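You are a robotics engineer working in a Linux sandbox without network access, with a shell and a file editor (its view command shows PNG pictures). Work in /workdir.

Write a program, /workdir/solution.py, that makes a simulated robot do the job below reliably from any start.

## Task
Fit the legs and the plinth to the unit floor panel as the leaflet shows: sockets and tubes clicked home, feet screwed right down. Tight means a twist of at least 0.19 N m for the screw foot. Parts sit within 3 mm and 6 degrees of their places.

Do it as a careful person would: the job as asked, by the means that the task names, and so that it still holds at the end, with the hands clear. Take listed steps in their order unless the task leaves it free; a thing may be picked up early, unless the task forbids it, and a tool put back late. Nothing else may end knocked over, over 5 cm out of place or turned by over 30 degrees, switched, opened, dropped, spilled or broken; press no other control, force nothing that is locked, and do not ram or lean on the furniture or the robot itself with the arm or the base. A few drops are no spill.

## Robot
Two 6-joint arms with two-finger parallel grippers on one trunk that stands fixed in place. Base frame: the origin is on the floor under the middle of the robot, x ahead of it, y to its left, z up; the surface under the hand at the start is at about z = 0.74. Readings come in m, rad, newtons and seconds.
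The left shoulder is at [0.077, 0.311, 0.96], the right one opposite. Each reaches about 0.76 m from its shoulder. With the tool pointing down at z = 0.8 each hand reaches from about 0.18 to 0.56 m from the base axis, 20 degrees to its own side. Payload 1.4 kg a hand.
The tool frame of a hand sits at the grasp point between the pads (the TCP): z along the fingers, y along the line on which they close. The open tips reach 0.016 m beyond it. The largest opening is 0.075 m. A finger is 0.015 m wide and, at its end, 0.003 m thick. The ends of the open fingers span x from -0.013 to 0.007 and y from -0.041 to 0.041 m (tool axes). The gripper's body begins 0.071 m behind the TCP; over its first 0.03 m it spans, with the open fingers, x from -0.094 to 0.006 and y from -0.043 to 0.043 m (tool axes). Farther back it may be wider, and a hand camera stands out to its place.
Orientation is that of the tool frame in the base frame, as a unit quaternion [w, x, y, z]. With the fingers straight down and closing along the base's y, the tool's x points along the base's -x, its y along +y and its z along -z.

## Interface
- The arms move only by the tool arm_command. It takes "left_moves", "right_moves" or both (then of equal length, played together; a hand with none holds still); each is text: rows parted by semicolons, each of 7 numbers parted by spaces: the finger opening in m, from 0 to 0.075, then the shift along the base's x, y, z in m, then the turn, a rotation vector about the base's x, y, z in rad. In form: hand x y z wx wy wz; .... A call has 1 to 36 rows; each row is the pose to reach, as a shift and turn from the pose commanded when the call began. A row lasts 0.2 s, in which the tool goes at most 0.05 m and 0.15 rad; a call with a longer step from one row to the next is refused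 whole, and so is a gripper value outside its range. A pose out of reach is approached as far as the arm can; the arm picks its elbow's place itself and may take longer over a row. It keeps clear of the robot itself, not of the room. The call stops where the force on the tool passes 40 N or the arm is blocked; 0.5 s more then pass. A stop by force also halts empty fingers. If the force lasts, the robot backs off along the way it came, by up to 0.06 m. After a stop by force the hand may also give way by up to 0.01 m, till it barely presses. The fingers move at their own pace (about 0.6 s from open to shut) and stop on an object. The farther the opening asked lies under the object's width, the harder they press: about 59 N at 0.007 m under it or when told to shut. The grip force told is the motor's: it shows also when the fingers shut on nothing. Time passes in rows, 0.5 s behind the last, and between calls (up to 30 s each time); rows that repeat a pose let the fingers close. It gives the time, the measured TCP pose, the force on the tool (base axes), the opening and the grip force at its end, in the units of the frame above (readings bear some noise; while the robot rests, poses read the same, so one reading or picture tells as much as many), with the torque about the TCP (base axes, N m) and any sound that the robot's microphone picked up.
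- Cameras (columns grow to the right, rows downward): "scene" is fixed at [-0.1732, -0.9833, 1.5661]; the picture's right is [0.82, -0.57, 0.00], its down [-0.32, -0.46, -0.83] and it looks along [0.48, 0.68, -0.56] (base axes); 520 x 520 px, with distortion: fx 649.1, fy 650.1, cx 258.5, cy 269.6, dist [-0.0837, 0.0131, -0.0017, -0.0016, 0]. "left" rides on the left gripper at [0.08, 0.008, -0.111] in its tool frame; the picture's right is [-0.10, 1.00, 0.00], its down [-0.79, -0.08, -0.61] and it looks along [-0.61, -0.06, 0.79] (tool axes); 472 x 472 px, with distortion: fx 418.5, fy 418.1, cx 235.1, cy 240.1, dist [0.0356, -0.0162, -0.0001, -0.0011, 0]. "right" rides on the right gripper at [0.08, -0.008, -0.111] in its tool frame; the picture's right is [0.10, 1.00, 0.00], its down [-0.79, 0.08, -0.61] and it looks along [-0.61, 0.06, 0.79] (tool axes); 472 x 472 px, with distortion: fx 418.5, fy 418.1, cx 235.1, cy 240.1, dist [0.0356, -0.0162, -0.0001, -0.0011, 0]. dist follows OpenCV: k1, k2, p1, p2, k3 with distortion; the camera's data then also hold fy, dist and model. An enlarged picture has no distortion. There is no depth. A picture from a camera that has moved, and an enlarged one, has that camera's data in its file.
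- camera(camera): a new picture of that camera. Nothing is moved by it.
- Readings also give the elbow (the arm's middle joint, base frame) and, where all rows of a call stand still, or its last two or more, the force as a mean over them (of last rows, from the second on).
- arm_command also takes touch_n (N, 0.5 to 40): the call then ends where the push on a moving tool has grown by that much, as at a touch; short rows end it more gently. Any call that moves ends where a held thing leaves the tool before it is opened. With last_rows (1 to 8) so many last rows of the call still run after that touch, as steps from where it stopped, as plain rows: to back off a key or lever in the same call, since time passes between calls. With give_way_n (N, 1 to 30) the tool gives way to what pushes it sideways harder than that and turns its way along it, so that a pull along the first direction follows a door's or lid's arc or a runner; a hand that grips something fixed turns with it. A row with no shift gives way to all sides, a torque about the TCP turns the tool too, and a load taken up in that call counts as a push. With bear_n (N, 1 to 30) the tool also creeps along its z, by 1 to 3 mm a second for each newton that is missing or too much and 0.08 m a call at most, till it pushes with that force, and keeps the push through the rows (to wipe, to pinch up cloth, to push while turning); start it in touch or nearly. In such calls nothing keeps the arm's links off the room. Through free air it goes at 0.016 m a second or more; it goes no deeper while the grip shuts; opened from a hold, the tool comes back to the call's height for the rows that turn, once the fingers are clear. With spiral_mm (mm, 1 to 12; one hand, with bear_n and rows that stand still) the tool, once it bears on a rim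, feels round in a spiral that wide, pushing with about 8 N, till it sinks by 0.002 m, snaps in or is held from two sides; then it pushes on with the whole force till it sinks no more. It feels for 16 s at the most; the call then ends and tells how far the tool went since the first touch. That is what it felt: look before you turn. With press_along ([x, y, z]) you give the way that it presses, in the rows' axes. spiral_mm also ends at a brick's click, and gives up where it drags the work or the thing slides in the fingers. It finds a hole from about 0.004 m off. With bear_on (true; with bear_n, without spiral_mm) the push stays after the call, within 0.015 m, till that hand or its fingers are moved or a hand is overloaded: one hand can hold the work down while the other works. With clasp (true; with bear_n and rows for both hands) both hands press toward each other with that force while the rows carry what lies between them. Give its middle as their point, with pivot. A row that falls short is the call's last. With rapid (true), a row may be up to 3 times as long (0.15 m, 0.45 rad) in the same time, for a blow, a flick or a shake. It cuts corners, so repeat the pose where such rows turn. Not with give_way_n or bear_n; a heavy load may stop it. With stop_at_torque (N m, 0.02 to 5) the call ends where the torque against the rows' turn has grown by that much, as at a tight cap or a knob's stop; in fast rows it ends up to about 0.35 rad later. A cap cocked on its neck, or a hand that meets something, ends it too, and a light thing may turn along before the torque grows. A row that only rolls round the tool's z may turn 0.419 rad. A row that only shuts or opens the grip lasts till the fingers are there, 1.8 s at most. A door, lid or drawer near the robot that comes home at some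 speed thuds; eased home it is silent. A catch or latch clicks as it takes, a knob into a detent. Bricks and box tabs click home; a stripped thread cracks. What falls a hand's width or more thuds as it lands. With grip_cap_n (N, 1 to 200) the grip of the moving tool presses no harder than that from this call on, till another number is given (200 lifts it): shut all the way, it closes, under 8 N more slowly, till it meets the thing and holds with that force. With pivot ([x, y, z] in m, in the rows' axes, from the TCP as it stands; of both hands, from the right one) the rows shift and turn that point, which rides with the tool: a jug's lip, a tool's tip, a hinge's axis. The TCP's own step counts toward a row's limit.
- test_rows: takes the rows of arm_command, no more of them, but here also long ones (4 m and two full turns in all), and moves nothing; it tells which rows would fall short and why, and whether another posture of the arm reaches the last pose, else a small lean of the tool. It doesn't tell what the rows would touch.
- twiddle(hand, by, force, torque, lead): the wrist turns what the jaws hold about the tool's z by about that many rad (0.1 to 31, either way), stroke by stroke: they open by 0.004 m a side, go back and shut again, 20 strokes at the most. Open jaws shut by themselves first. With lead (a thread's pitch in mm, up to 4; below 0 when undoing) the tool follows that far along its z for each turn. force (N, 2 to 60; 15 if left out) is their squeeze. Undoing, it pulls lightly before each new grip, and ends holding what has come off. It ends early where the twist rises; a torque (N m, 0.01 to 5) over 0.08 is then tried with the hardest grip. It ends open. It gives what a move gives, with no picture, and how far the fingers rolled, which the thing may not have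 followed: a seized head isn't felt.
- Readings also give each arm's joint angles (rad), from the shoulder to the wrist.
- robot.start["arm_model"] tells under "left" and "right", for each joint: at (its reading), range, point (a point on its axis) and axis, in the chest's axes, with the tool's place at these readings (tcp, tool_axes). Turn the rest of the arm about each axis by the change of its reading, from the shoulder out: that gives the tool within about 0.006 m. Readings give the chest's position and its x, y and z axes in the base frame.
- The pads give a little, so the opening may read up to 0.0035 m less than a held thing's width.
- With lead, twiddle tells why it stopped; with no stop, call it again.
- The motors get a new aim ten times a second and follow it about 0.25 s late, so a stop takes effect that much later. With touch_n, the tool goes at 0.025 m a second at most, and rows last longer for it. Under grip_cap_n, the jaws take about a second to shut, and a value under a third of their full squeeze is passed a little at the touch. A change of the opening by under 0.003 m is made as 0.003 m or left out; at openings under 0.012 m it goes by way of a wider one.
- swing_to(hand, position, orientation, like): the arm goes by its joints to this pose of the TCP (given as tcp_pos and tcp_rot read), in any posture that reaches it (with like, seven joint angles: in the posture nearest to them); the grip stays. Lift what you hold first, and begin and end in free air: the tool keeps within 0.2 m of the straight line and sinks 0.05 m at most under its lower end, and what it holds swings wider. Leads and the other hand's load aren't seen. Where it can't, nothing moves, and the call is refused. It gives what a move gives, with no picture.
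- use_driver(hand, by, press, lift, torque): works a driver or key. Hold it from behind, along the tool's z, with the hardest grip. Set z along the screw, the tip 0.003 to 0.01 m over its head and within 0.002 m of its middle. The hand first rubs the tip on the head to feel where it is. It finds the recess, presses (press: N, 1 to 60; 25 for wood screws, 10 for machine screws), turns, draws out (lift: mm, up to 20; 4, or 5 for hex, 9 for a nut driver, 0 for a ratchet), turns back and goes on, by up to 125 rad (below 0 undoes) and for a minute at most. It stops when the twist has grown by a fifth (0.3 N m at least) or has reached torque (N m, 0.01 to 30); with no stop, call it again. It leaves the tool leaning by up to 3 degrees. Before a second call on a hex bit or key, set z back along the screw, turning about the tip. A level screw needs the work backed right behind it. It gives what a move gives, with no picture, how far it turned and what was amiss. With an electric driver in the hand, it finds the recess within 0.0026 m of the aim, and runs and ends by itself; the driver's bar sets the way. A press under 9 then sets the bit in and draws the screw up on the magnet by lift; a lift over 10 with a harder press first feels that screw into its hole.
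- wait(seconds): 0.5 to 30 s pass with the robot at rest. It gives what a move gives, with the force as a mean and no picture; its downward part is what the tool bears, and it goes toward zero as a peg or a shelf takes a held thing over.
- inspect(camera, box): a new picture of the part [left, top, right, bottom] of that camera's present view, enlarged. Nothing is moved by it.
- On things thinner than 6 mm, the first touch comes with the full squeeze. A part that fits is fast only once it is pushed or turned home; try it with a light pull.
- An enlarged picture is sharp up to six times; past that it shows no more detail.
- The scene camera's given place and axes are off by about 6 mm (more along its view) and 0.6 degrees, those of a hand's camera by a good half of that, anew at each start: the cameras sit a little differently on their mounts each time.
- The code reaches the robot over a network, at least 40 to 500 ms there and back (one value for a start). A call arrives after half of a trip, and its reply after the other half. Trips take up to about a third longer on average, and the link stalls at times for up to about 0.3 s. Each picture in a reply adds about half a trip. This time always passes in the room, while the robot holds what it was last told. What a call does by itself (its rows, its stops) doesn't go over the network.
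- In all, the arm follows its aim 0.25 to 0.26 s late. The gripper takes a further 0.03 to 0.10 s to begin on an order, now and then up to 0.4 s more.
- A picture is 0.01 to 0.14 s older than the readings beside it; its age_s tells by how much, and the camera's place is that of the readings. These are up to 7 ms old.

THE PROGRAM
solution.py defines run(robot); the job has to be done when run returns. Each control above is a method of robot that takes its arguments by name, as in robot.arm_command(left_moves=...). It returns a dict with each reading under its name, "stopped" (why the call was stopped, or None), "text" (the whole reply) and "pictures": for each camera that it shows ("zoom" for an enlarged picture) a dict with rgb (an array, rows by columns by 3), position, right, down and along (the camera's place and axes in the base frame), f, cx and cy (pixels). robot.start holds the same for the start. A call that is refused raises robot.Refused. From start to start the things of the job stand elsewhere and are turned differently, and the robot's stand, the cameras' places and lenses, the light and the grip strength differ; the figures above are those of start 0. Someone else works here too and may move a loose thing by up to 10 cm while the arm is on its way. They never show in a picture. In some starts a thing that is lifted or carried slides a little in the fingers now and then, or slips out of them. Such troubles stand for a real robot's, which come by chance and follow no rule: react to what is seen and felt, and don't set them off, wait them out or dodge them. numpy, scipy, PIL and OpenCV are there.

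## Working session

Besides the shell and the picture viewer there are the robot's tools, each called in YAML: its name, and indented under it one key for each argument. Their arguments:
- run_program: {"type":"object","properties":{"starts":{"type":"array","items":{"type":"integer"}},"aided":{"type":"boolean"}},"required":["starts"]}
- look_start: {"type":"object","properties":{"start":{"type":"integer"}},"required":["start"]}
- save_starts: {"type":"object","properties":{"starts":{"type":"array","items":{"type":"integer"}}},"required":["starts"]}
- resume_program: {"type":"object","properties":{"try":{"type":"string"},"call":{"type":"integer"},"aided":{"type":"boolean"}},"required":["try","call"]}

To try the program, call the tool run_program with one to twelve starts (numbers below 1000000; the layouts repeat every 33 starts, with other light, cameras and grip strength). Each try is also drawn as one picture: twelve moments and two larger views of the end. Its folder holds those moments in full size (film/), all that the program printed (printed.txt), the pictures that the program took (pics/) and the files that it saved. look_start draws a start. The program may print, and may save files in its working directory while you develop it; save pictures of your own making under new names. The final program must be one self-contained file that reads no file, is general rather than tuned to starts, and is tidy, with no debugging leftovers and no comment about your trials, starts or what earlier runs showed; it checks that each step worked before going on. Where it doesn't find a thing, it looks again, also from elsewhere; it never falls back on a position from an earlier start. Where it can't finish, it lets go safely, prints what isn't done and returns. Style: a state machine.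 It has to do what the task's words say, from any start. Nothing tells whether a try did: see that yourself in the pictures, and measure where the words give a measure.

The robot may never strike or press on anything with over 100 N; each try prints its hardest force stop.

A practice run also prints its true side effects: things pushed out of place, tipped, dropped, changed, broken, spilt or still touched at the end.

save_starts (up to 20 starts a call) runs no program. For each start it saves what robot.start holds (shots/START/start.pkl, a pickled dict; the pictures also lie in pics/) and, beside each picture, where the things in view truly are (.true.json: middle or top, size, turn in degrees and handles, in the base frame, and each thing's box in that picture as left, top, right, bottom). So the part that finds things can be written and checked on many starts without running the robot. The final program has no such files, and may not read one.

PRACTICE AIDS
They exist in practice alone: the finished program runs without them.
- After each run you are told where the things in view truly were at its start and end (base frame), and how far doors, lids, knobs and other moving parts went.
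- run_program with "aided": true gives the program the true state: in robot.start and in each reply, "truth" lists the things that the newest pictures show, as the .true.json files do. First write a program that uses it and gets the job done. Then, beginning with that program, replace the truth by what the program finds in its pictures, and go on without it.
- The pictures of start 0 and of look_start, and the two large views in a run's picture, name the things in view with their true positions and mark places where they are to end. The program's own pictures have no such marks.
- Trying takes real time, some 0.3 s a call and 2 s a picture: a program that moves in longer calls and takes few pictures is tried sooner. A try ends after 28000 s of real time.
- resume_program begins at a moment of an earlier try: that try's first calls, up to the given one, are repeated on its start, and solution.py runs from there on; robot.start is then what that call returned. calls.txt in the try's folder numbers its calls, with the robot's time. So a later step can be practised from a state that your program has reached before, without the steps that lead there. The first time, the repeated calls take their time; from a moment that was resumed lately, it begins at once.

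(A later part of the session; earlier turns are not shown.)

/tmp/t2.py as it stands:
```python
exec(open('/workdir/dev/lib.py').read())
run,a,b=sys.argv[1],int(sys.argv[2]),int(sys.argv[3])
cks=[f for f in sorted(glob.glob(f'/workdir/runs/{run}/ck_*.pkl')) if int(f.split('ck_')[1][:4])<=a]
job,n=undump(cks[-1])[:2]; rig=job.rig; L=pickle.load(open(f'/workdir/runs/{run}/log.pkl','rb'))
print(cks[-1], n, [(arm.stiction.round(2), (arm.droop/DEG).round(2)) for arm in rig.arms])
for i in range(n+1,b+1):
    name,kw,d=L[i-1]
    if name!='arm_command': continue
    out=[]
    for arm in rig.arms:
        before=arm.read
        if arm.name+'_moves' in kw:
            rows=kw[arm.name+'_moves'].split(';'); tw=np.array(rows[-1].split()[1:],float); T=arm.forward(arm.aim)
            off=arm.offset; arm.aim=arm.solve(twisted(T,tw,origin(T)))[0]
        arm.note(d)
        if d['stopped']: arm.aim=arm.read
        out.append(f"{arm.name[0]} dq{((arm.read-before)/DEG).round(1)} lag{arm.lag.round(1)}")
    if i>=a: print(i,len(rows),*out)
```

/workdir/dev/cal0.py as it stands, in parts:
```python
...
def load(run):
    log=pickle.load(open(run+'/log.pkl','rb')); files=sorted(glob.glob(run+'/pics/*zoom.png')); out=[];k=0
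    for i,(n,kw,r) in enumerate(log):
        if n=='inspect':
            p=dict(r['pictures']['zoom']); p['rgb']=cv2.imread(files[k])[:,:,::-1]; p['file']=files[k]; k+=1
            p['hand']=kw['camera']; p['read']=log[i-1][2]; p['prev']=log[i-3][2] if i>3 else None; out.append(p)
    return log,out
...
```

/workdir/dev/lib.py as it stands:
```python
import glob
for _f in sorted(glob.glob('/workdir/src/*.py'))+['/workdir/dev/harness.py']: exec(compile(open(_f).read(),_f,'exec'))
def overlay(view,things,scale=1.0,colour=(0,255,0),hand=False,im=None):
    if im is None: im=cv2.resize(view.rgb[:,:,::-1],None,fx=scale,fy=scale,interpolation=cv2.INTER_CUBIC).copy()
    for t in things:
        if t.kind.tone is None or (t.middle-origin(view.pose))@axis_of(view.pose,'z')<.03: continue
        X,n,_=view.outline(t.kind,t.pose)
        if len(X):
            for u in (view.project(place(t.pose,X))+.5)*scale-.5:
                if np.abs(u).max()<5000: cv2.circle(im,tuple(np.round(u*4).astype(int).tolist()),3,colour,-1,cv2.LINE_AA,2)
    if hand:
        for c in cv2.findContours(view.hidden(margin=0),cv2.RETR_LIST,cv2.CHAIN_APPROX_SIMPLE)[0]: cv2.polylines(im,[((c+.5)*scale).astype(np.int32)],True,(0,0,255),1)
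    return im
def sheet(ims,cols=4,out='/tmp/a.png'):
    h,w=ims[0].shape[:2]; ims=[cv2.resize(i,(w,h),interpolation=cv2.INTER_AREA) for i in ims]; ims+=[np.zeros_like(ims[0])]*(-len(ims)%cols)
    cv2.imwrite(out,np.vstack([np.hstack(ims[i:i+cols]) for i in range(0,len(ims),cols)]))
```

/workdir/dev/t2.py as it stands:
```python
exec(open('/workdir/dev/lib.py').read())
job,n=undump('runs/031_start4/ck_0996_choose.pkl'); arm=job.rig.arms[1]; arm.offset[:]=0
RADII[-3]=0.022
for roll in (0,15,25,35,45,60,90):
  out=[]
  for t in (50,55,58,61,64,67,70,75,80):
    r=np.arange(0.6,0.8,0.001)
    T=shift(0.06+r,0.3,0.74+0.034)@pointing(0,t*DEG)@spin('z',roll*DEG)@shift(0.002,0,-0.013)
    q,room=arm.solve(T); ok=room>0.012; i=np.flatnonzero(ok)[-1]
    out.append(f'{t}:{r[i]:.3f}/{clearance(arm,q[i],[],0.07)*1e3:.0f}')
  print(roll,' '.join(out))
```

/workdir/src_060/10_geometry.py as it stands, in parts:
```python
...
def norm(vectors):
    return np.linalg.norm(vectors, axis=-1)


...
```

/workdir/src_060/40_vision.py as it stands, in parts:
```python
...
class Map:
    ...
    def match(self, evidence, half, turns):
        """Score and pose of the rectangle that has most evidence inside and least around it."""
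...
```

```bash
cd /workdir; cat > /tmp/t10.py <<'E'
import glob,re,pickle,numpy as np,os
rows=[]
for r in sorted(glob.glob('/workdir/runs/0[4-6]*_start*')):
    if not os.path.exists(r+'/trace.txt') or not os.path.exists(r+'/log.pkl'): continue
    T=open(r+'/trace.txt').read().splitlines()
    idx=[i for i,l in enumerate(T) if 'CARRY' in l and '|' in l and max(map(int,re.findall(r' m(\d+)>',l)),default=0)>=40]
    if not idx: continue
    L=pickle.load(open(r+'/log.pkl','rb')); n0=int(re.match(r'\[(\d+)',T[-1]).group(1))-len(L)
    for i in idx:
        G=re.findall(r'h([\d.]+) t(\d+) m(\d+)>(\d+)',T[i])
        s=next((l for l in T[i+1:i+8] if ' shut ' in l),None)
        if not s: continue
        n=int(re.match(r'\[(\d+)',s).group(1)); errs=[np.array(x.split(','),float) for x in re.findall(r'array\(\[(.*?)\]',s)]
        calls=[c for c in L[n-1-n0:n+9-n0] if c[0]=='arm_command'][:5]
        for k,h in enumerate(('right','left')):
            if int(G[k][2])>=40 and np.abs(np.array(errs)[:,:3]).max()<12 and r[14:17]!='053':
                rows.append((int(G[k][2]),G[k][0],G[k][1],h[0],'other',G[1-k][2],r[14:],T[i][-5:],' '.join(f"{c[2][h+'_gripper_width']*1e3:.0f}/{c[2][h+'_gripper_force']:.0f}" for c in calls),'Fy',[round(calls[3][2][x+'_force'][1]) for x in('right','left')]))
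for row in sorted(rows): print(*row)
E
python3 /tmp/t10.py; python3 /tmp/t2.py 061_start97 124 131 | cut -c1-90;  python3 /tmp/t2.py 061_start48 129 134 | cut -d'l' -f3- | cut -c1-100
```

```text
40 0.085 72 r other 25 055_start114 final 34/3 34/3 34/8 36/14 35/9 Fy [-4, 4]
40 0.085 72 r other 30 061_start81 final 36/0 36/9 36/10 35/10 34/8 Fy [-5, 6]
40 0.085 72 r other 35 061_start114  rest 34/3 34/3 34/11 33/10 32/8 Fy [-7, 8]
40 0.085 72 r other 40 061_start81  rest 36/0 36/10 36/10 36/9 36/9 Fy [-7, 1]
40 0.086 68 l other 40 061_start163  rest 34/10 34/10 34/9 32/11 32/11 Fy [-6, 8]
40 0.086 68 l other 45 061_start196  rest 34/6 35/2 34/11 33/10 32/10 Fy [-5, 3]
40 0.086 68 l other 45 061_start64  rest 35/10 34/0 32/12 32/13 32/11 Fy [-5, 4]
40 0.086 68 l other 50 054_start163  rest 35/0 35/2 34/8 34/8 33/8 Fy [-4, 7]
40 0.086 68 l other 50 061_start163  rest 35/7 35/7 34/9 33/7 33/11 Fy [0, 0]
40 0.086 68 l other 50 061_start229  rest 35/13 35/9 35/11 35/7 35/14 Fy [1, 1]
40 0.086 68 l other 55 052_start130 final 36/8 36/8 37/8 36/8 33/9 Fy [-6, 6]
40 0.086 68 l other 55 060_start229  rest 34/2 35/2 31/8 29/8 30/10 Fy [-4, 6]
40 0.086 68 r other 40 061_start163  rest 34/0 35/3 34/9 31/10 27/7 Fy [-6, 8]
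40 0.087 64 l other 40 061_start81  rest 35/0 35/5 35/10 34/11 34/11 Fy [-7, 1]
40 0.098 76 r other 10 052_start114 final 35/0 35/3 34/9 34/9 32/9 Fy [-4, 3]
40 0.100 72 l other 10 049_start43 final 36/0 36/2 32/11 29/8 29/6 Fy [-4, 3]
40 0.100 72 r other 25 054_start48 final 36/10 36/12 36/10 35/9 33/9 Fy [-4, 3]
40 0.100 72 r other 25 056_start31 final 35/0 35/8 35/10 35/8 34/9 Fy [-1, 4]
40 0.100 72 r other 25 060_start217 final 34/12 34/12 34/12 34/12 32/8 Fy [-6, 6]
40 0.100 72 r other 30 061_start229  rest 33/42 35/0 32/15 30/10 26/11 Fy [-6, 7]
45 0.076 68 l other 5 046_start92 final 39/0 39/2 36/11 36/10 34/8 Fy [-5, 4]
45 0.077 64 l other 5 044_start59 final 37/0 37/2 35/7 34/10 32/11 Fy [-4, 3]
45 0.077 64 r other 5 046_start91 final 39/0 39/1 39/10 41/10 37/9 Fy [-1, 4]
45 0.085 72 r other 30 061_start114 final 38/1 38/4 36/11 35/11 34/9 Fy [-7, 6]
45 0.086 68 l other 20 061_start163  rest 38/2 38/2 38/8 36/9 36/9 Fy [-3, 2]
45 0.086 68 r other 35 061_start114  rest 38/0 38/2 37/9 37/9 37/9 Fy [-6, 1]
45 0.097 80 r other 5 056_start69  rest 40/9 40/8 38/8 36/10 36/10 Fy [-4, 5]
45 0.098 76 r other 20 055_start81 final 37/4 38/5 36/10 35/8 31/8 Fy [-5, 5]
45 0.098 76 r other 5 046_start69 final 39/10 39/10 39/8 39/14 36/7 Fy [-4, 5]
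45 0.100 72 r other 25 054_start130 final 39/0 38/4 38/10 38/8 35/8 Fy [-4, 4]
45 0.100 72 r other 25 056_start64 final 40/0 40/2 36/10 36/10 33/11 Fy [-5, 4]
45 0.110 80 l other 55 046_start81 final 38/13 38/1 36/12 36/9 35/7 Fy [-7, 5]
45 0.110 80 l other 55 052_start114 final 39/0 39/7 39/10 38/10 35/8 Fy [-7, 7]
45 0.110 80 r other 30 055_start163 final 38/7 38/7 37/9 37/8 35/8 Fy [-3, 4]
45 0.110 80 r other 35 056_start31  rest 38/0 38/2 35/9 35/8 35/8 Fy [-4, 3]
45 0.110 80 r other 40 061_start196  rest 39/1 39/1 37/10 33/8 30/2 Fy [-5, 3]
45 0.111 76 r other 35 054_start64  rest 38/0 39/2 36/6 34/10 34/9 Fy [-8, 6]
45 0.111 76 r other 40 061_start64  rest 39/14 38/0 35/8 33/4 30/4 Fy [-5, 4]
50 0.086 68 r other 25 056_start130 final 44/1 44/2 43/10 43/10 37/10 Fy [-5, 5]
50 0.086 68 r other 25 061_start180 final 44/0 44/2 36/8 34/1 34/0 Fy [-1, 2]
50 0.086 68 r other 30 060_start229 final 43/0 43/1 41/8 37/11 35/0 Fy [-5, 5]
50 0.097 80 r other 50 054_start147  rest 43/3 44/4 41/10 41/10 40/8 Fy [-6, 11]
50 0.097 80 r other 50 054_start81  rest 41/5 41/3 41/10 41/9 41/9 Fy [-8, 2]
50 0.100 72 r other 10 054_start97  rest 43/1 44/2 34/1 38/4 38/1 Fy [-5, 5]
50 0.100 72 r other 25 054_start48  rest 44/0 43/2 39/4 39/3 39/3 Fy [-7, 6]
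50 0.100 72 r other 35 054_start130  rest 44/1 44/2 41/10 40/9 38/2 Fy [-6, 6]
50 0.100 72 r other 35 054_start97  rest 44/0 44/2 38/9 35/1 35/1 Fy [0, 1]
50 0.100 72 r other 35 056_start130  rest 44/0 44/2 37/14 37/13 36/9 Fy [-6, 3]
50 0.100 72 r other 35 056_start163  rest 44/1 42/2 35/4 35/4 35/4 Fy [-6, 8]
50 0.100 72 r other 35 056_start97  rest 44/0 44/2 37/12 36/7 38/1 Fy [-5, 8]
50 0.100 72 r other 35 061_start130  rest 44/0 44/3 38/8 36/6 34/1 Fy [-4, 3]
50 0.100 72 r other 40 054_start163  rest 44/0 43/6 43/10 43/8 43/8 Fy [-4, 7]
50 0.100 72 r other 40 061_start163  rest 42/1 42/2 39/9 34/3 31/1 Fy [0, 0]
50 0.100 72 r other 40 061_start229  rest 44/1 43/7 35/12 36/0 26/38 Fy [1, 1]
50 0.101 68 r other 5 061_start36  rest 43/0 44/2 40/7 37/11 37/11 Fy [-5, 5]
50 0.109 84 r other 55 061_start180  rest 43/0 44/2 43/8 43/7 43/7 Fy [-6, 1]
50 0.111 76 l other 55 055_start81  rest 44/0 43/5 41/9 40/10 39/9 Fy [-6, 5]
50 0.111 76 r other 10 054_start130  rest 42/7 42/7 39/8 34/2 34/2 Fy [-1, 1]
50 0.113 72 l other 50 054_start147  rest 44/0 43/3 41/11 41/8 40/10 Fy [-6, 11]
50 0.113 72 l other 50 054_start81  rest 44/0 44/2 40/7 39/10 39/9 Fy [-8, 2]
50 0.113 72 l other 55 054_start114  rest 44/0 44/7 43/9 42/8 41/8 Fy [-7, 6]
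50 0.113 72 l other 55 061_start114  rest 44/0 44/7 42/6 39/10 38/9 Fy [-6, 2]
55 0.086 68 r other 40 052_start130 final 50/1 48/2 43/8 39/7 36/4 Fy [-6, 6]
55 0.086 68 r other 40 060_start229  rest 49/0 50/1 39/6 43/6 46/2 Fy [-4, 6]
55 0.098 76 r other 45 046_start81 final 49/1 49/0 39/7 39/5 36/4 Fy [-7, 5]
55 0.098 76 r other 50 054_start114  rest 50/0 50/3 45/14 45/10 44/4 Fy [-7, 6]
55 0.100 72 r other 20 054_start147  rest 50/0 48/7 46/10 44/8 36/1 Fy [-5, 7]
55 0.100 72 r other 25 054_start163 final 50/1 49/10 48/8 48/7 39/10 Fy [-5, 5]
55 0.100 72 r other 25 056_start97 final 50/0 50/14 50/13 49/8 43/11 Fy [-5, 7]
55 0.100 72 r other 30 056_start163 final 50/1 50/2 48/8 48/7 42/10 Fy [-7, 6]
55 0.100 72 r other 45 052_start114 final 49/2 50/5 40/6 40/6 37/4 Fy [-7, 7]
55 0.100 72 r other 5 054_start163  rest 50/0 48/2 39/5 39/3 39/1 Fy [-5, 8]
55 0.100 72 r other 50 055_start81  rest 50/2 48/4 38/4 46/3 46/1 Fy [-6, 5]
55 0.100 72 r other 50 061_start114  rest 50/1 48/6 37/1 37/4 37/4 Fy [-6, 2]
55 0.100 72 r other 55 056_start114  rest 49/0 50/2 40/4 36/8 32/4 Fy [-4, 2]
55 0.101 68 r other 20 054_start114  rest 50/0 50/3 42/1 42/1 42/0 Fy [-1, -3]
55 0.111 76 l other 50 061_start180  rest 50/3 50/4 48/8 48/9 48/8 Fy [-6, 1]
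55 0.113 72 l other 55 056_start114  rest 49/1 50/4 40/3 50/3 50/0 Fy [-4, 2]
/workdir/runs/061_start97/ck_0118_choose.pkl 118 [(array([0.84, 0.9 , 0.95, 1.  , 0.98, 1.
124 8 r dq[  1.4  14.3 -20.6   6.   -1.1   1.4] lag[ 1.1  1.6 -3.7  1.8 -0.9  0.8] l dq[0.
125 3 r dq[ 0.   1.  -3.2  1.2 -0.3 -0.4] lag[ 1.2  1.8 -3.9  2.1 -0.6 -0.9] l dq[0. 0. 0.
126 3 r dq[ 0.  -0.1 -0.6  0.1  0.7  0.2] lag[ 1.3 -0.5 -0.4 -0.3  0.8  0.9] l dq[0. 0. 0.
127 3 r dq[ 0.   0.   0.3 -0.3 -0.7  0.1] lag[ 1.4 -0.6 -0.3 -0.3 -0.6  0.8] l dq[0. 0. 0.
128 8 r dq[ 0.   0.   0.1 -0.1 -0.1  0. ] lag[ 1.4 -0.6 -0.4 -0.2 -0.5  0.8] l dq[ -1.2   
129 3 r dq[0. 0. 0. 0. 0. 0.] lag[ 1.4 -0.6 -0.4 -0.2 -0.5  0.8] l dq[-0.2  0.7 -1.9  1.1 
130 1 r dq[ 0.   0.4 -4.7  1.8  0.1  0.1] lag[ 1.4 -0.8  4.4 -1.7 -0.6  0.7] l dq[ 0.   0.
131 4 r dq[ 0.3 -0.1  0.6  0.1  0.3  0.2] lag[ 9.  -0.1 -3.9  0.8  4.2  1.9] l dq[-0.2  0.

 dq[ -0.9  16.2 -24.9   8.1   1.   -0.8] lag[-0.   1.5 -3.1  1.9  1.  -0.8]
 dq[ 0.9  2.7 -5.7  3.5  0.   0.5] lag[ 1.3  1.1 -1.7  1.   0.6  0.8]
 dq[-0.3 -1.5  3.4 -1.7 -0.2 -0.3] lag[-0.7 -0.6 -1.1 -0.5  0.1 -0.9]
 dq[-0.2  0.  -3.7 -0.4  0.3 -0.2] lag[-0.4 -0.4 -0.8  0.2  0.8 -0.7]
 dq[ 0.  -0.7  0.8 -1.   0.4 -0.1] lag[-0.4 -0.1 -1.6  1.1  0.3 -0.5]
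 dq[-3.1  0.1 -0.1 -0.2 -2.9 -0.9] lag[ 0.6 -0.5 -0.6 -0.3 -1.4 -0.9]
```

```bash
cd /workdir; export OMP_NUM_THREADS=1; cat > /tmp/t11.py <<'E'
import pickle,sys,re,numpy as np
for r in sys.argv[1:]:
    T=open(f'/workdir/runs/{r}/trace.txt').read().splitlines(); L=pickle.load(open(f'/workdir/runs/{r}/log.pkl','rb'))
    for s in [l for l in T if ' shut [' in l]:
      n=int(re.match(r'\[(\d+)',s).group(1)); print(r)
      for i in range(n,min(n+14,len(L))):
        name,kw,d=L[i-1]
        if name!='arm_command': continue
        t=[t for t in d.get('truth') or [] if 'navy' in t['name']]
        print(' ',i,*[f"{h[0]} {d[h+'_gripper_width']*1e3:.0f}/{d[h+'_gripper_force']:.0f} z{d[h+'_tcp_pos'][2]*1e3:.0f} Fy{d[h+'_force'][1]:.0f} e{d[h+'_joint angles'][3]-1.571:.2f}" for h in('right','left')], 'sep',round(np.linalg.norm(np.subtract(d['left_tcp_pos'],d['right_tcp_pos']))*1e3), t and (t[0]['centre'],t[0]['yaw'],t[0]['tilt']), (d['stopped'] or '')[:28])
        if min(d['left_gripper_width'],d['right_gripper_width'])<0.005: break
E
python3 /tmp/t11.py 053_start97 053_start196 053_start130 053_start81 053_start180 053_start147
```

```text
053_start97
  129 r 43/0 z834 Fy-0 e-1.13 l 29/10 z843 Fy0 e-0.94 sep 279 ([0.741, -0.046, 0.805], -83.0, 1) 
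  130 r 44/5 z834 Fy-8 e-1.12 l 29/10 z843 Fy8 e-0.94 sep 267 ([0.74, -0.047, 0.805], -83.0, 0) 
  131 r 44/6 z836 Fy-8 e-1.12 l 29/11 z844 Fy6 e-0.94 sep 267 ([0.74, -0.047, 0.805], -83.0, 0) 
  133 r 44/5 z866 Fy-7 e-1.27 l 28/9 z894 Fy7 e-0.95 sep 265 ([0.735, -0.043, 0.842], -82.0, 5) 
  134 r 44/5 z872 Fy-8 e-0.97 l 29/9 z911 Fy6 e-0.87 sep 267 ([0.722, -0.057, 0.857], -84.0, 6) 
  135 r 43/6 z879 Fy-7 e-0.80 l 28/9 z902 Fy5 e-0.79 sep 267 ([0.707, -0.068, 0.855], -84.0, 3) 
  136 r 40/7 z880 Fy-8 e-0.68 l 28/9 z888 Fy6 e-0.69 sep 267 ([0.691, -0.079, 0.849], -84.0, 1) 
  137 r 38/8 z886 Fy-7 e-0.59 l 28/8 z878 Fy9 e-0.61 sep 265 ([0.674, -0.094, 0.846], -83.0, 4) 
  140 r 37/7 z885 Fy-9 e-0.30 l 27/8 z907 Fy10 e-1.00 sep 260 ([0.672, -0.1, 0.856], -89.0, 2) 
  141 r 35/0 z905 Fy1 e-0.25 l 8/0 z904 Fy0 e-0.89 sep 176 ([0.556, -0.092, 0.771], -91.0, 102) stopped in row 5 (left hand)
  142 r 35/0 z918 Fy1 e-0.24 l 0/42 z949 Fy-2 e-0.42 sep 194 ([0.556, -0.092, 0.771], -91.0, 102) 
053_start196
  132 r 50/1 z828 Fy1 e-1.04 l 30/8 z839 Fy0 e-0.98 sep 280 ([0.74, -0.045, 0.805], -84.0, 1) 
  133 r 49/10 z831 Fy-6 e-1.10 l 29/13 z840 Fy8 e-0.98 sep 263 ([0.739, -0.047, 0.805], -84.0, 0) 
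  134 r 49/9 z831 Fy-7 e-1.03 l 29/14 z841 Fy9 e-0.98 sep 265 ([0.738, -0.047, 0.805], -84.0, 0) 
  136 r 47/0 z909 Fy-0 e-1.12 l 13/0 z909 Fy1 e-1.03 sep 139 ([0.726, 0.014, 0.805], -84.0, 0) stopped in row 6 (left hand)
  137 r 47/0 z904 Fy1 e-0.95 l 0/32 z921 Fy3 e-0.91 sep 164 ([0.726, 0.014, 0.805], -84.0, 0) 
053_start130
  132 r 44/0 z844 Fy-1 e-1.09 l 28/9 z830 Fy-1 e-0.91 sep 286 ([0.74, -0.046, 0.805], -82.0, 0) 
  133 r 44/9 z844 Fy-8 e-1.09 l 28/8 z830 Fy6 e-0.91 sep 270 ([0.739, -0.047, 0.805], -82.0, 0) 
  134 r 42/10 z865 Fy-5 e-1.15 l 30/11 z844 Fy5 e-0.91 sep 255 ([0.734, -0.045, 0.811], -79.0, 4) 
  136 r 40/0 z870 Fy-1 e-1.12 l 25/1 z852 Fy0 e-0.90 sep 253 ([0.723, -0.045, 0.809], -75.0, 5) stopped in row 7 (right hand
  137 r 40/0 z920 Fy1 e-1.28 l 0/21 z900 Fy0 e-0.65 sep 170 ([0.712, -0.042, 0.805], -74.0, 1) stopped in row 5 (left hand)
053_start81
  131 r 50/2 z838 Fy-1 e-1.02 l 50/0 z827 Fy0 e-1.04 sep 266 ([0.76, -0.089, 0.801], -86.0, 2) 
  132 r 50/16 z839 Fy-8 e-1.02 l 49/11 z827 Fy9 e-1.05 sep 252 ([0.759, -0.09, 0.8], -85.0, 0) 
  133 r 50/16 z839 Fy-9 e-1.02 l 49/11 z829 Fy6 e-1.04 sep 252 ([0.76, -0.09, 0.8], -85.0, 0) 
  135 r 50/13 z886 Fy-8 e-1.06 l 49/8 z876 Fy6 e-1.08 sep 251 ([0.759, -0.089, 0.843], -85.0, 0) 
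  136 r 47/0 z896 Fy-1 e-0.80 l 46/1 z878 Fy-0 e-0.80 sep 268 ([0.739, -0.092, 0.854], -85.0, 2) stopped in row 5 (left hand)
  137 r 44/0 z913 Fy0 e-0.64 l 42/0 z930 Fy-4 e-0.66 sep 150 ([0.772, -0.092, 0.767], -90.0, 78) 
  140 r 35/0 z910 Fy-0 e-0.51 l 2/0 z925 Fy3 e-0.52 sep 156 ([0.76, -0.092, 0.755], -90.0, 90) 
053_start180
  131 r 49/0 z826 Fy-0 e-1.04 l 57/0 z829 Fy0 e-1.05 sep 267 ([0.761, -0.089, 0.801], -86.0, 3) 
  132 r 50/4 z825 Fy-9 e-1.04 l 56/8 z824 Fy12 e-1.03 sep 248 ([0.759, -0.087, 0.8], -85.0, 1) 
  133 r 50/5 z827 Fy-6 e-1.04 l 54/7 z830 Fy5 e-1.06 sep 250 ([0.76, -0.088, 0.801], -85.0, 1) 
  135 r 50/4 z876 Fy-7 e-1.03 l 54/6 z883 Fy7 e-1.09 sep 250 ([0.76, -0.09, 0.849], -86.0, 2) 
  136 r 48/0 z902 Fy-0 e-0.78 l 53/0 z925 Fy1 e-0.79 sep 184 ([0.694, -0.114, 0.765], -92.0, 69) stopped in row 5 (left hand)
  139 r 36/0 z895 Fy0 e-0.63 l 44/0 z908 Fy-2 e-0.61 sep 169 ([0.702, -0.115, 0.762], -91.0, 72) 
  142 r 36/0 z891 Fy-1 e-0.50 l 35/0 z905 Fy3 e-0.48 sep 177 ([0.702, -0.115, 0.762], -91.0, 72) 
053_start147
  131 r 50/0 z834 Fy-0 e-1.15 l 50/0 z831 Fy1 e-1.24 sep 273 ([0.766, -0.088, 0.801], -86.0, 7) 
  132 r 48/5 z836 Fy-11 e-1.16 l 50/12 z836 Fy10 e-1.20 sep 248 ([0.765, -0.092, 0.801], -86.0, 3) 
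  133 r 48/4 z837 Fy-11 e-1.16 l 49/10 z838 Fy10 e-1.20 sep 248 ([0.766, -0.092, 0.801], -86.0, 3) 
  135 r 49/7 z884 Fy-11 e-1.28 l 46/10 z892 Fy7 e-1.20 sep 248 ([0.768, -0.09, 0.854], -85.0, 2) 
  136 r 49/6 z891 Fy-9 e-0.86 l 44/8 z885 Fy6 e-0.90 sep 258 ([0.742, -0.095, 0.855], -85.0, 2) 
  137 r 46/6 z896 Fy-10 e-0.67 l 44/8 z890 Fy6 e-0.73 sep 258 ([0.721, -0.097, 0.858], -85.0, 3) 
  138 r 45/11 z895 Fy-9 e-0.53 l 43/9 z890 Fy6 e-0.61 sep 247 ([0.693, -0.096, 0.854], -82.0, 4) 
  139 r 41/0 z909 Fy0 e-0.41 l 19/0 z909 Fy0 e-0.54 sep 143 ([0.656, -0.052, 0.828], -85.0, 0) stopped in row 5 (left hand)
  142 r 15/0 z912 Fy-0 e-0.33 l 0/37 z911 Fy3 e-0.45 sep 243 ([0.656, -0.052, 0.828], -85.0, 0) 
```

```bash
cd /workdir; export OMP_NUM_THREADS=1; cat > /tmp/t12.py <<'E'
import pickle,sys,re,glob,numpy as np
np.set_printoptions(precision=1,suppress=True,linewidth=200)
rows=[]
for r in sorted(glob.glob('/workdir/runs/05[3-6]*')+glob.glob('/workdir/runs/061*')):
    L=pickle.load(open(f'{r}/log.pkl','rb')); T=open(r+'/trace.txt').read()
    for n in map(int,re.findall(r'\[(\d+) \d+s\] +shut \[',T)):
        for h in('right','left'):
            q=lambda i: np.array(L[i][2][h+'_joint angles'])[[1,3,4]]
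            if q(n-2)[1]-1.571<-0.95:
                prev=[i for i in range(n-9,n-1) if h+'_moves' in L[i][1] and len(L[i][1][h+'_moves'].split(';'))<=3]
                rows.append((round(q(n-2)[1]-1.571,2),r[14:],n,h,np.degrees(q(n-1)-q(n-2)),len(prev)))
for row in sorted(rows,key=lambda a:a[0])[:45]: print(*row)
E
python3 /tmp/t12.py; python3 - <<'E'
import pickle,numpy as np
np.set_printoptions(precision=4,suppress=True,linewidth=200)
L=pickle.load(open('/workdir/runs/061_start97/log.pkl','rb'))
for i in range(123,133):
    n,kw,d=L[i-1]
    print(i,n,kw.get('right_moves','').split(';')[-1],d.get('right_tcp_pos'),d.get('right_joint angles'),d.get('right_force'),d.get('clock'))
E
```

```text
-1.3 055_start64 132 right [ 0.4  2.4 -1.7] 3
-1.3 056_start114 131 left [ 0.4 -1.4  1.1] 3
-1.29 054_start147 129 right [ 1.3 -2.2  1.1] 0
-1.29 054_start97 157 right [ 0.   1.1 -0.5] 3
-1.29 055_start163 130 right [ 0.2 -0.2  0.4] 3
-1.28 054_start64 130 right [-0.4  0.1  0. ] 3
-1.28 055_start48 133 left [ 0.1 -0.3 -0.2] 3
-1.27 054_start48 133 left [-0.1  0.1  0. ] 3
-1.27 055_start114 130 right [-0.1  1.9 -0.1] 3
-1.27 055_start114 130 left [-0.2 -0.5  1. ] 0
-1.27 061_start81 132 left [ 0.   2.2 -1.2] 3
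-1.26 054_start81 130 right [-0.3  2.  -1.1] 0
-1.26 055_start15 156 left [ 0.9 -1.4  1.2] 3
-1.26 055_start97 130 right [ 0.6 -0.6  0.9] 3
-1.26 056_start64 132 right [-0.2  3.1 -3.4] 3
-1.26 061_start64 132 right [-0.1 -0.5  0.6] 3
-1.25 056_start114 131 right [ 0.3 -0.7  0.4] 1
-1.25 061_start114 133 right [0.2 0.  0.1] 2
-1.25 061_start196 128 right [ 1.  -0.9  0.4] 1
-1.24 055_start15 131 right [ 0.5 -1.4  1.2] 1
-1.23 053_start147 131 left [ 0.  -0.7  0.1] 3
-1.23 054_start97 130 right [-0.9  3.4 -1.1] 3
-1.23 055_start31 132 right [0.  0.3 0. ] 3
-1.23 055_start81 130 right [ 0.9 -2.6  1.6] 1
-1.23 056_start31 130 right [-0.1  0.   0. ] 3
-1.23 056_start97 129 right [-0.1  0.8 -0.9] 2
-1.23 061_start48 133 left [-0.7  0.8 -1. ] 2
-1.22 055_start114 153 right [-0.1  4.  -2.4] 3
-1.2 054_start163 129 right [ 0.  -0.5  0.1] 3
-1.19 061_start81 132 right [-1.1  1.3 -1.2] 2
-1.19 061_start97 130 right [ 0.4 -4.7  1.8] 3
-1.18 054_start114 131 left [0.1 0.9 0. ] 2
-1.18 055_start130 129 right [ 0.1  1.5 -0.9] 0
-1.17 055_start15 131 left [-0.2  0.6 -0.5] 3
-1.16 054_start163 200 right [ 0.1 -0.1  0. ] 1
-1.15 053_start147 131 right [ 0.  -0.1  0. ] 0
-1.15 054_start64 158 right [ 0.   1.8 -1.2] 3
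-1.14 053_start64 129 right [ 0.  -0.1 -0.5] 3
-1.14 054_start147 129 left [0. 0. 0.] 2
-1.14 055_start48 157 left [ 0.5 -0.8  0.4] 1
-1.14 056_start163 129 right [0. 0. 0.] 2
-1.13 054_start163 178 right [0.  0.  0.1] 2
-1.13 061_start114 133 left [-0.6  1.2 -0.6] 3
-1.12 053_start48 131 left [0.  0.1 0. ] 3
-1.12 056_start130 129 right [0.  0.1 0. ] 3
123 inspect  None None None None
124 arm_command  0.06464 0.01512 0.01285 -0.04225 0.00466 0.06228 -0.03758 [0.7542, -0.1789, 0.8324] [0.021, 1.473, 0.0, 0.443, 0.105, 0.815, -0.232] [-10.7, -0.5, 2.5] 257.9
125 arm_command  0.06464 0.00273 -0.00048 0.00351 -0.01874 -0.02799 0.01010 [0.7584, -0.1793, 0.8402] [0.021, 1.491, 0.0, 0.387, 0.126, 0.82, -0.239] [-3.4, -1.5, 1.8] 259.1
126 arm_command  0.06464 0.00400 0.00537 0.03988 0.03230 -0.05423 0.02066 [0.7587, -0.1775, 0.8457] [0.021, 1.489, 0.0, 0.377, 0.127, 0.808, -0.236] [-1.4, -0.3, -1.7] 260.3
127 arm_command  0.06464 0.00322 -0.00340 -0.00021 -0.01133 -0.00209 -0.02831 [0.7596, -0.1789, 0.844] [0.021, 1.489, 0.0, 0.382, 0.122, 0.82, -0.234] [7.4, 0.1, -1.9] 261.5
128 arm_command  [0.7598, -0.179, 0.8438] [0.021, 1.489, 0.0, 0.384, 0.12, 0.822, -0.234] [8.3, 0.5, -2.5] 263.7
129 arm_command  [0.7598, -0.1789, 0.8438] [0.021, 1.489, 0.0, 0.384, 0.12, 0.822, -0.234] [7.4, -0.4, -2.3] 264.9
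130 arm_command 0.04264 0.00000 0.00000 0.00000 0.00000 0.00000 0.00000 [0.7653, -0.1794, 0.8683] [0.021, 1.496, 0.0, 0.302, 0.152, 0.82, -0.232] [-3.8, -1.0, 1.6] 267.3
131 arm_command  0.04264 -0.00883 0.04269 0.03412 0.04056 -0.04048 0.10966 [0.7628, -0.1746, 0.8652] [0.026, 1.494, 0.0, 0.312, 0.154, 0.815, -0.229] [-2.0, -5.8, -1.9] 269.2
132 arm_command  0.03452 -0.00093 -0.00604 -0.02033 -0.00265 0.01701 0.00651 [0.7631, -0.1765, 0.8646] [0.023, 1.501, 0.0, 0.304, 0.155, 0.808, -0.232] [-3.6, -5.7, 0.0] 270.6
```

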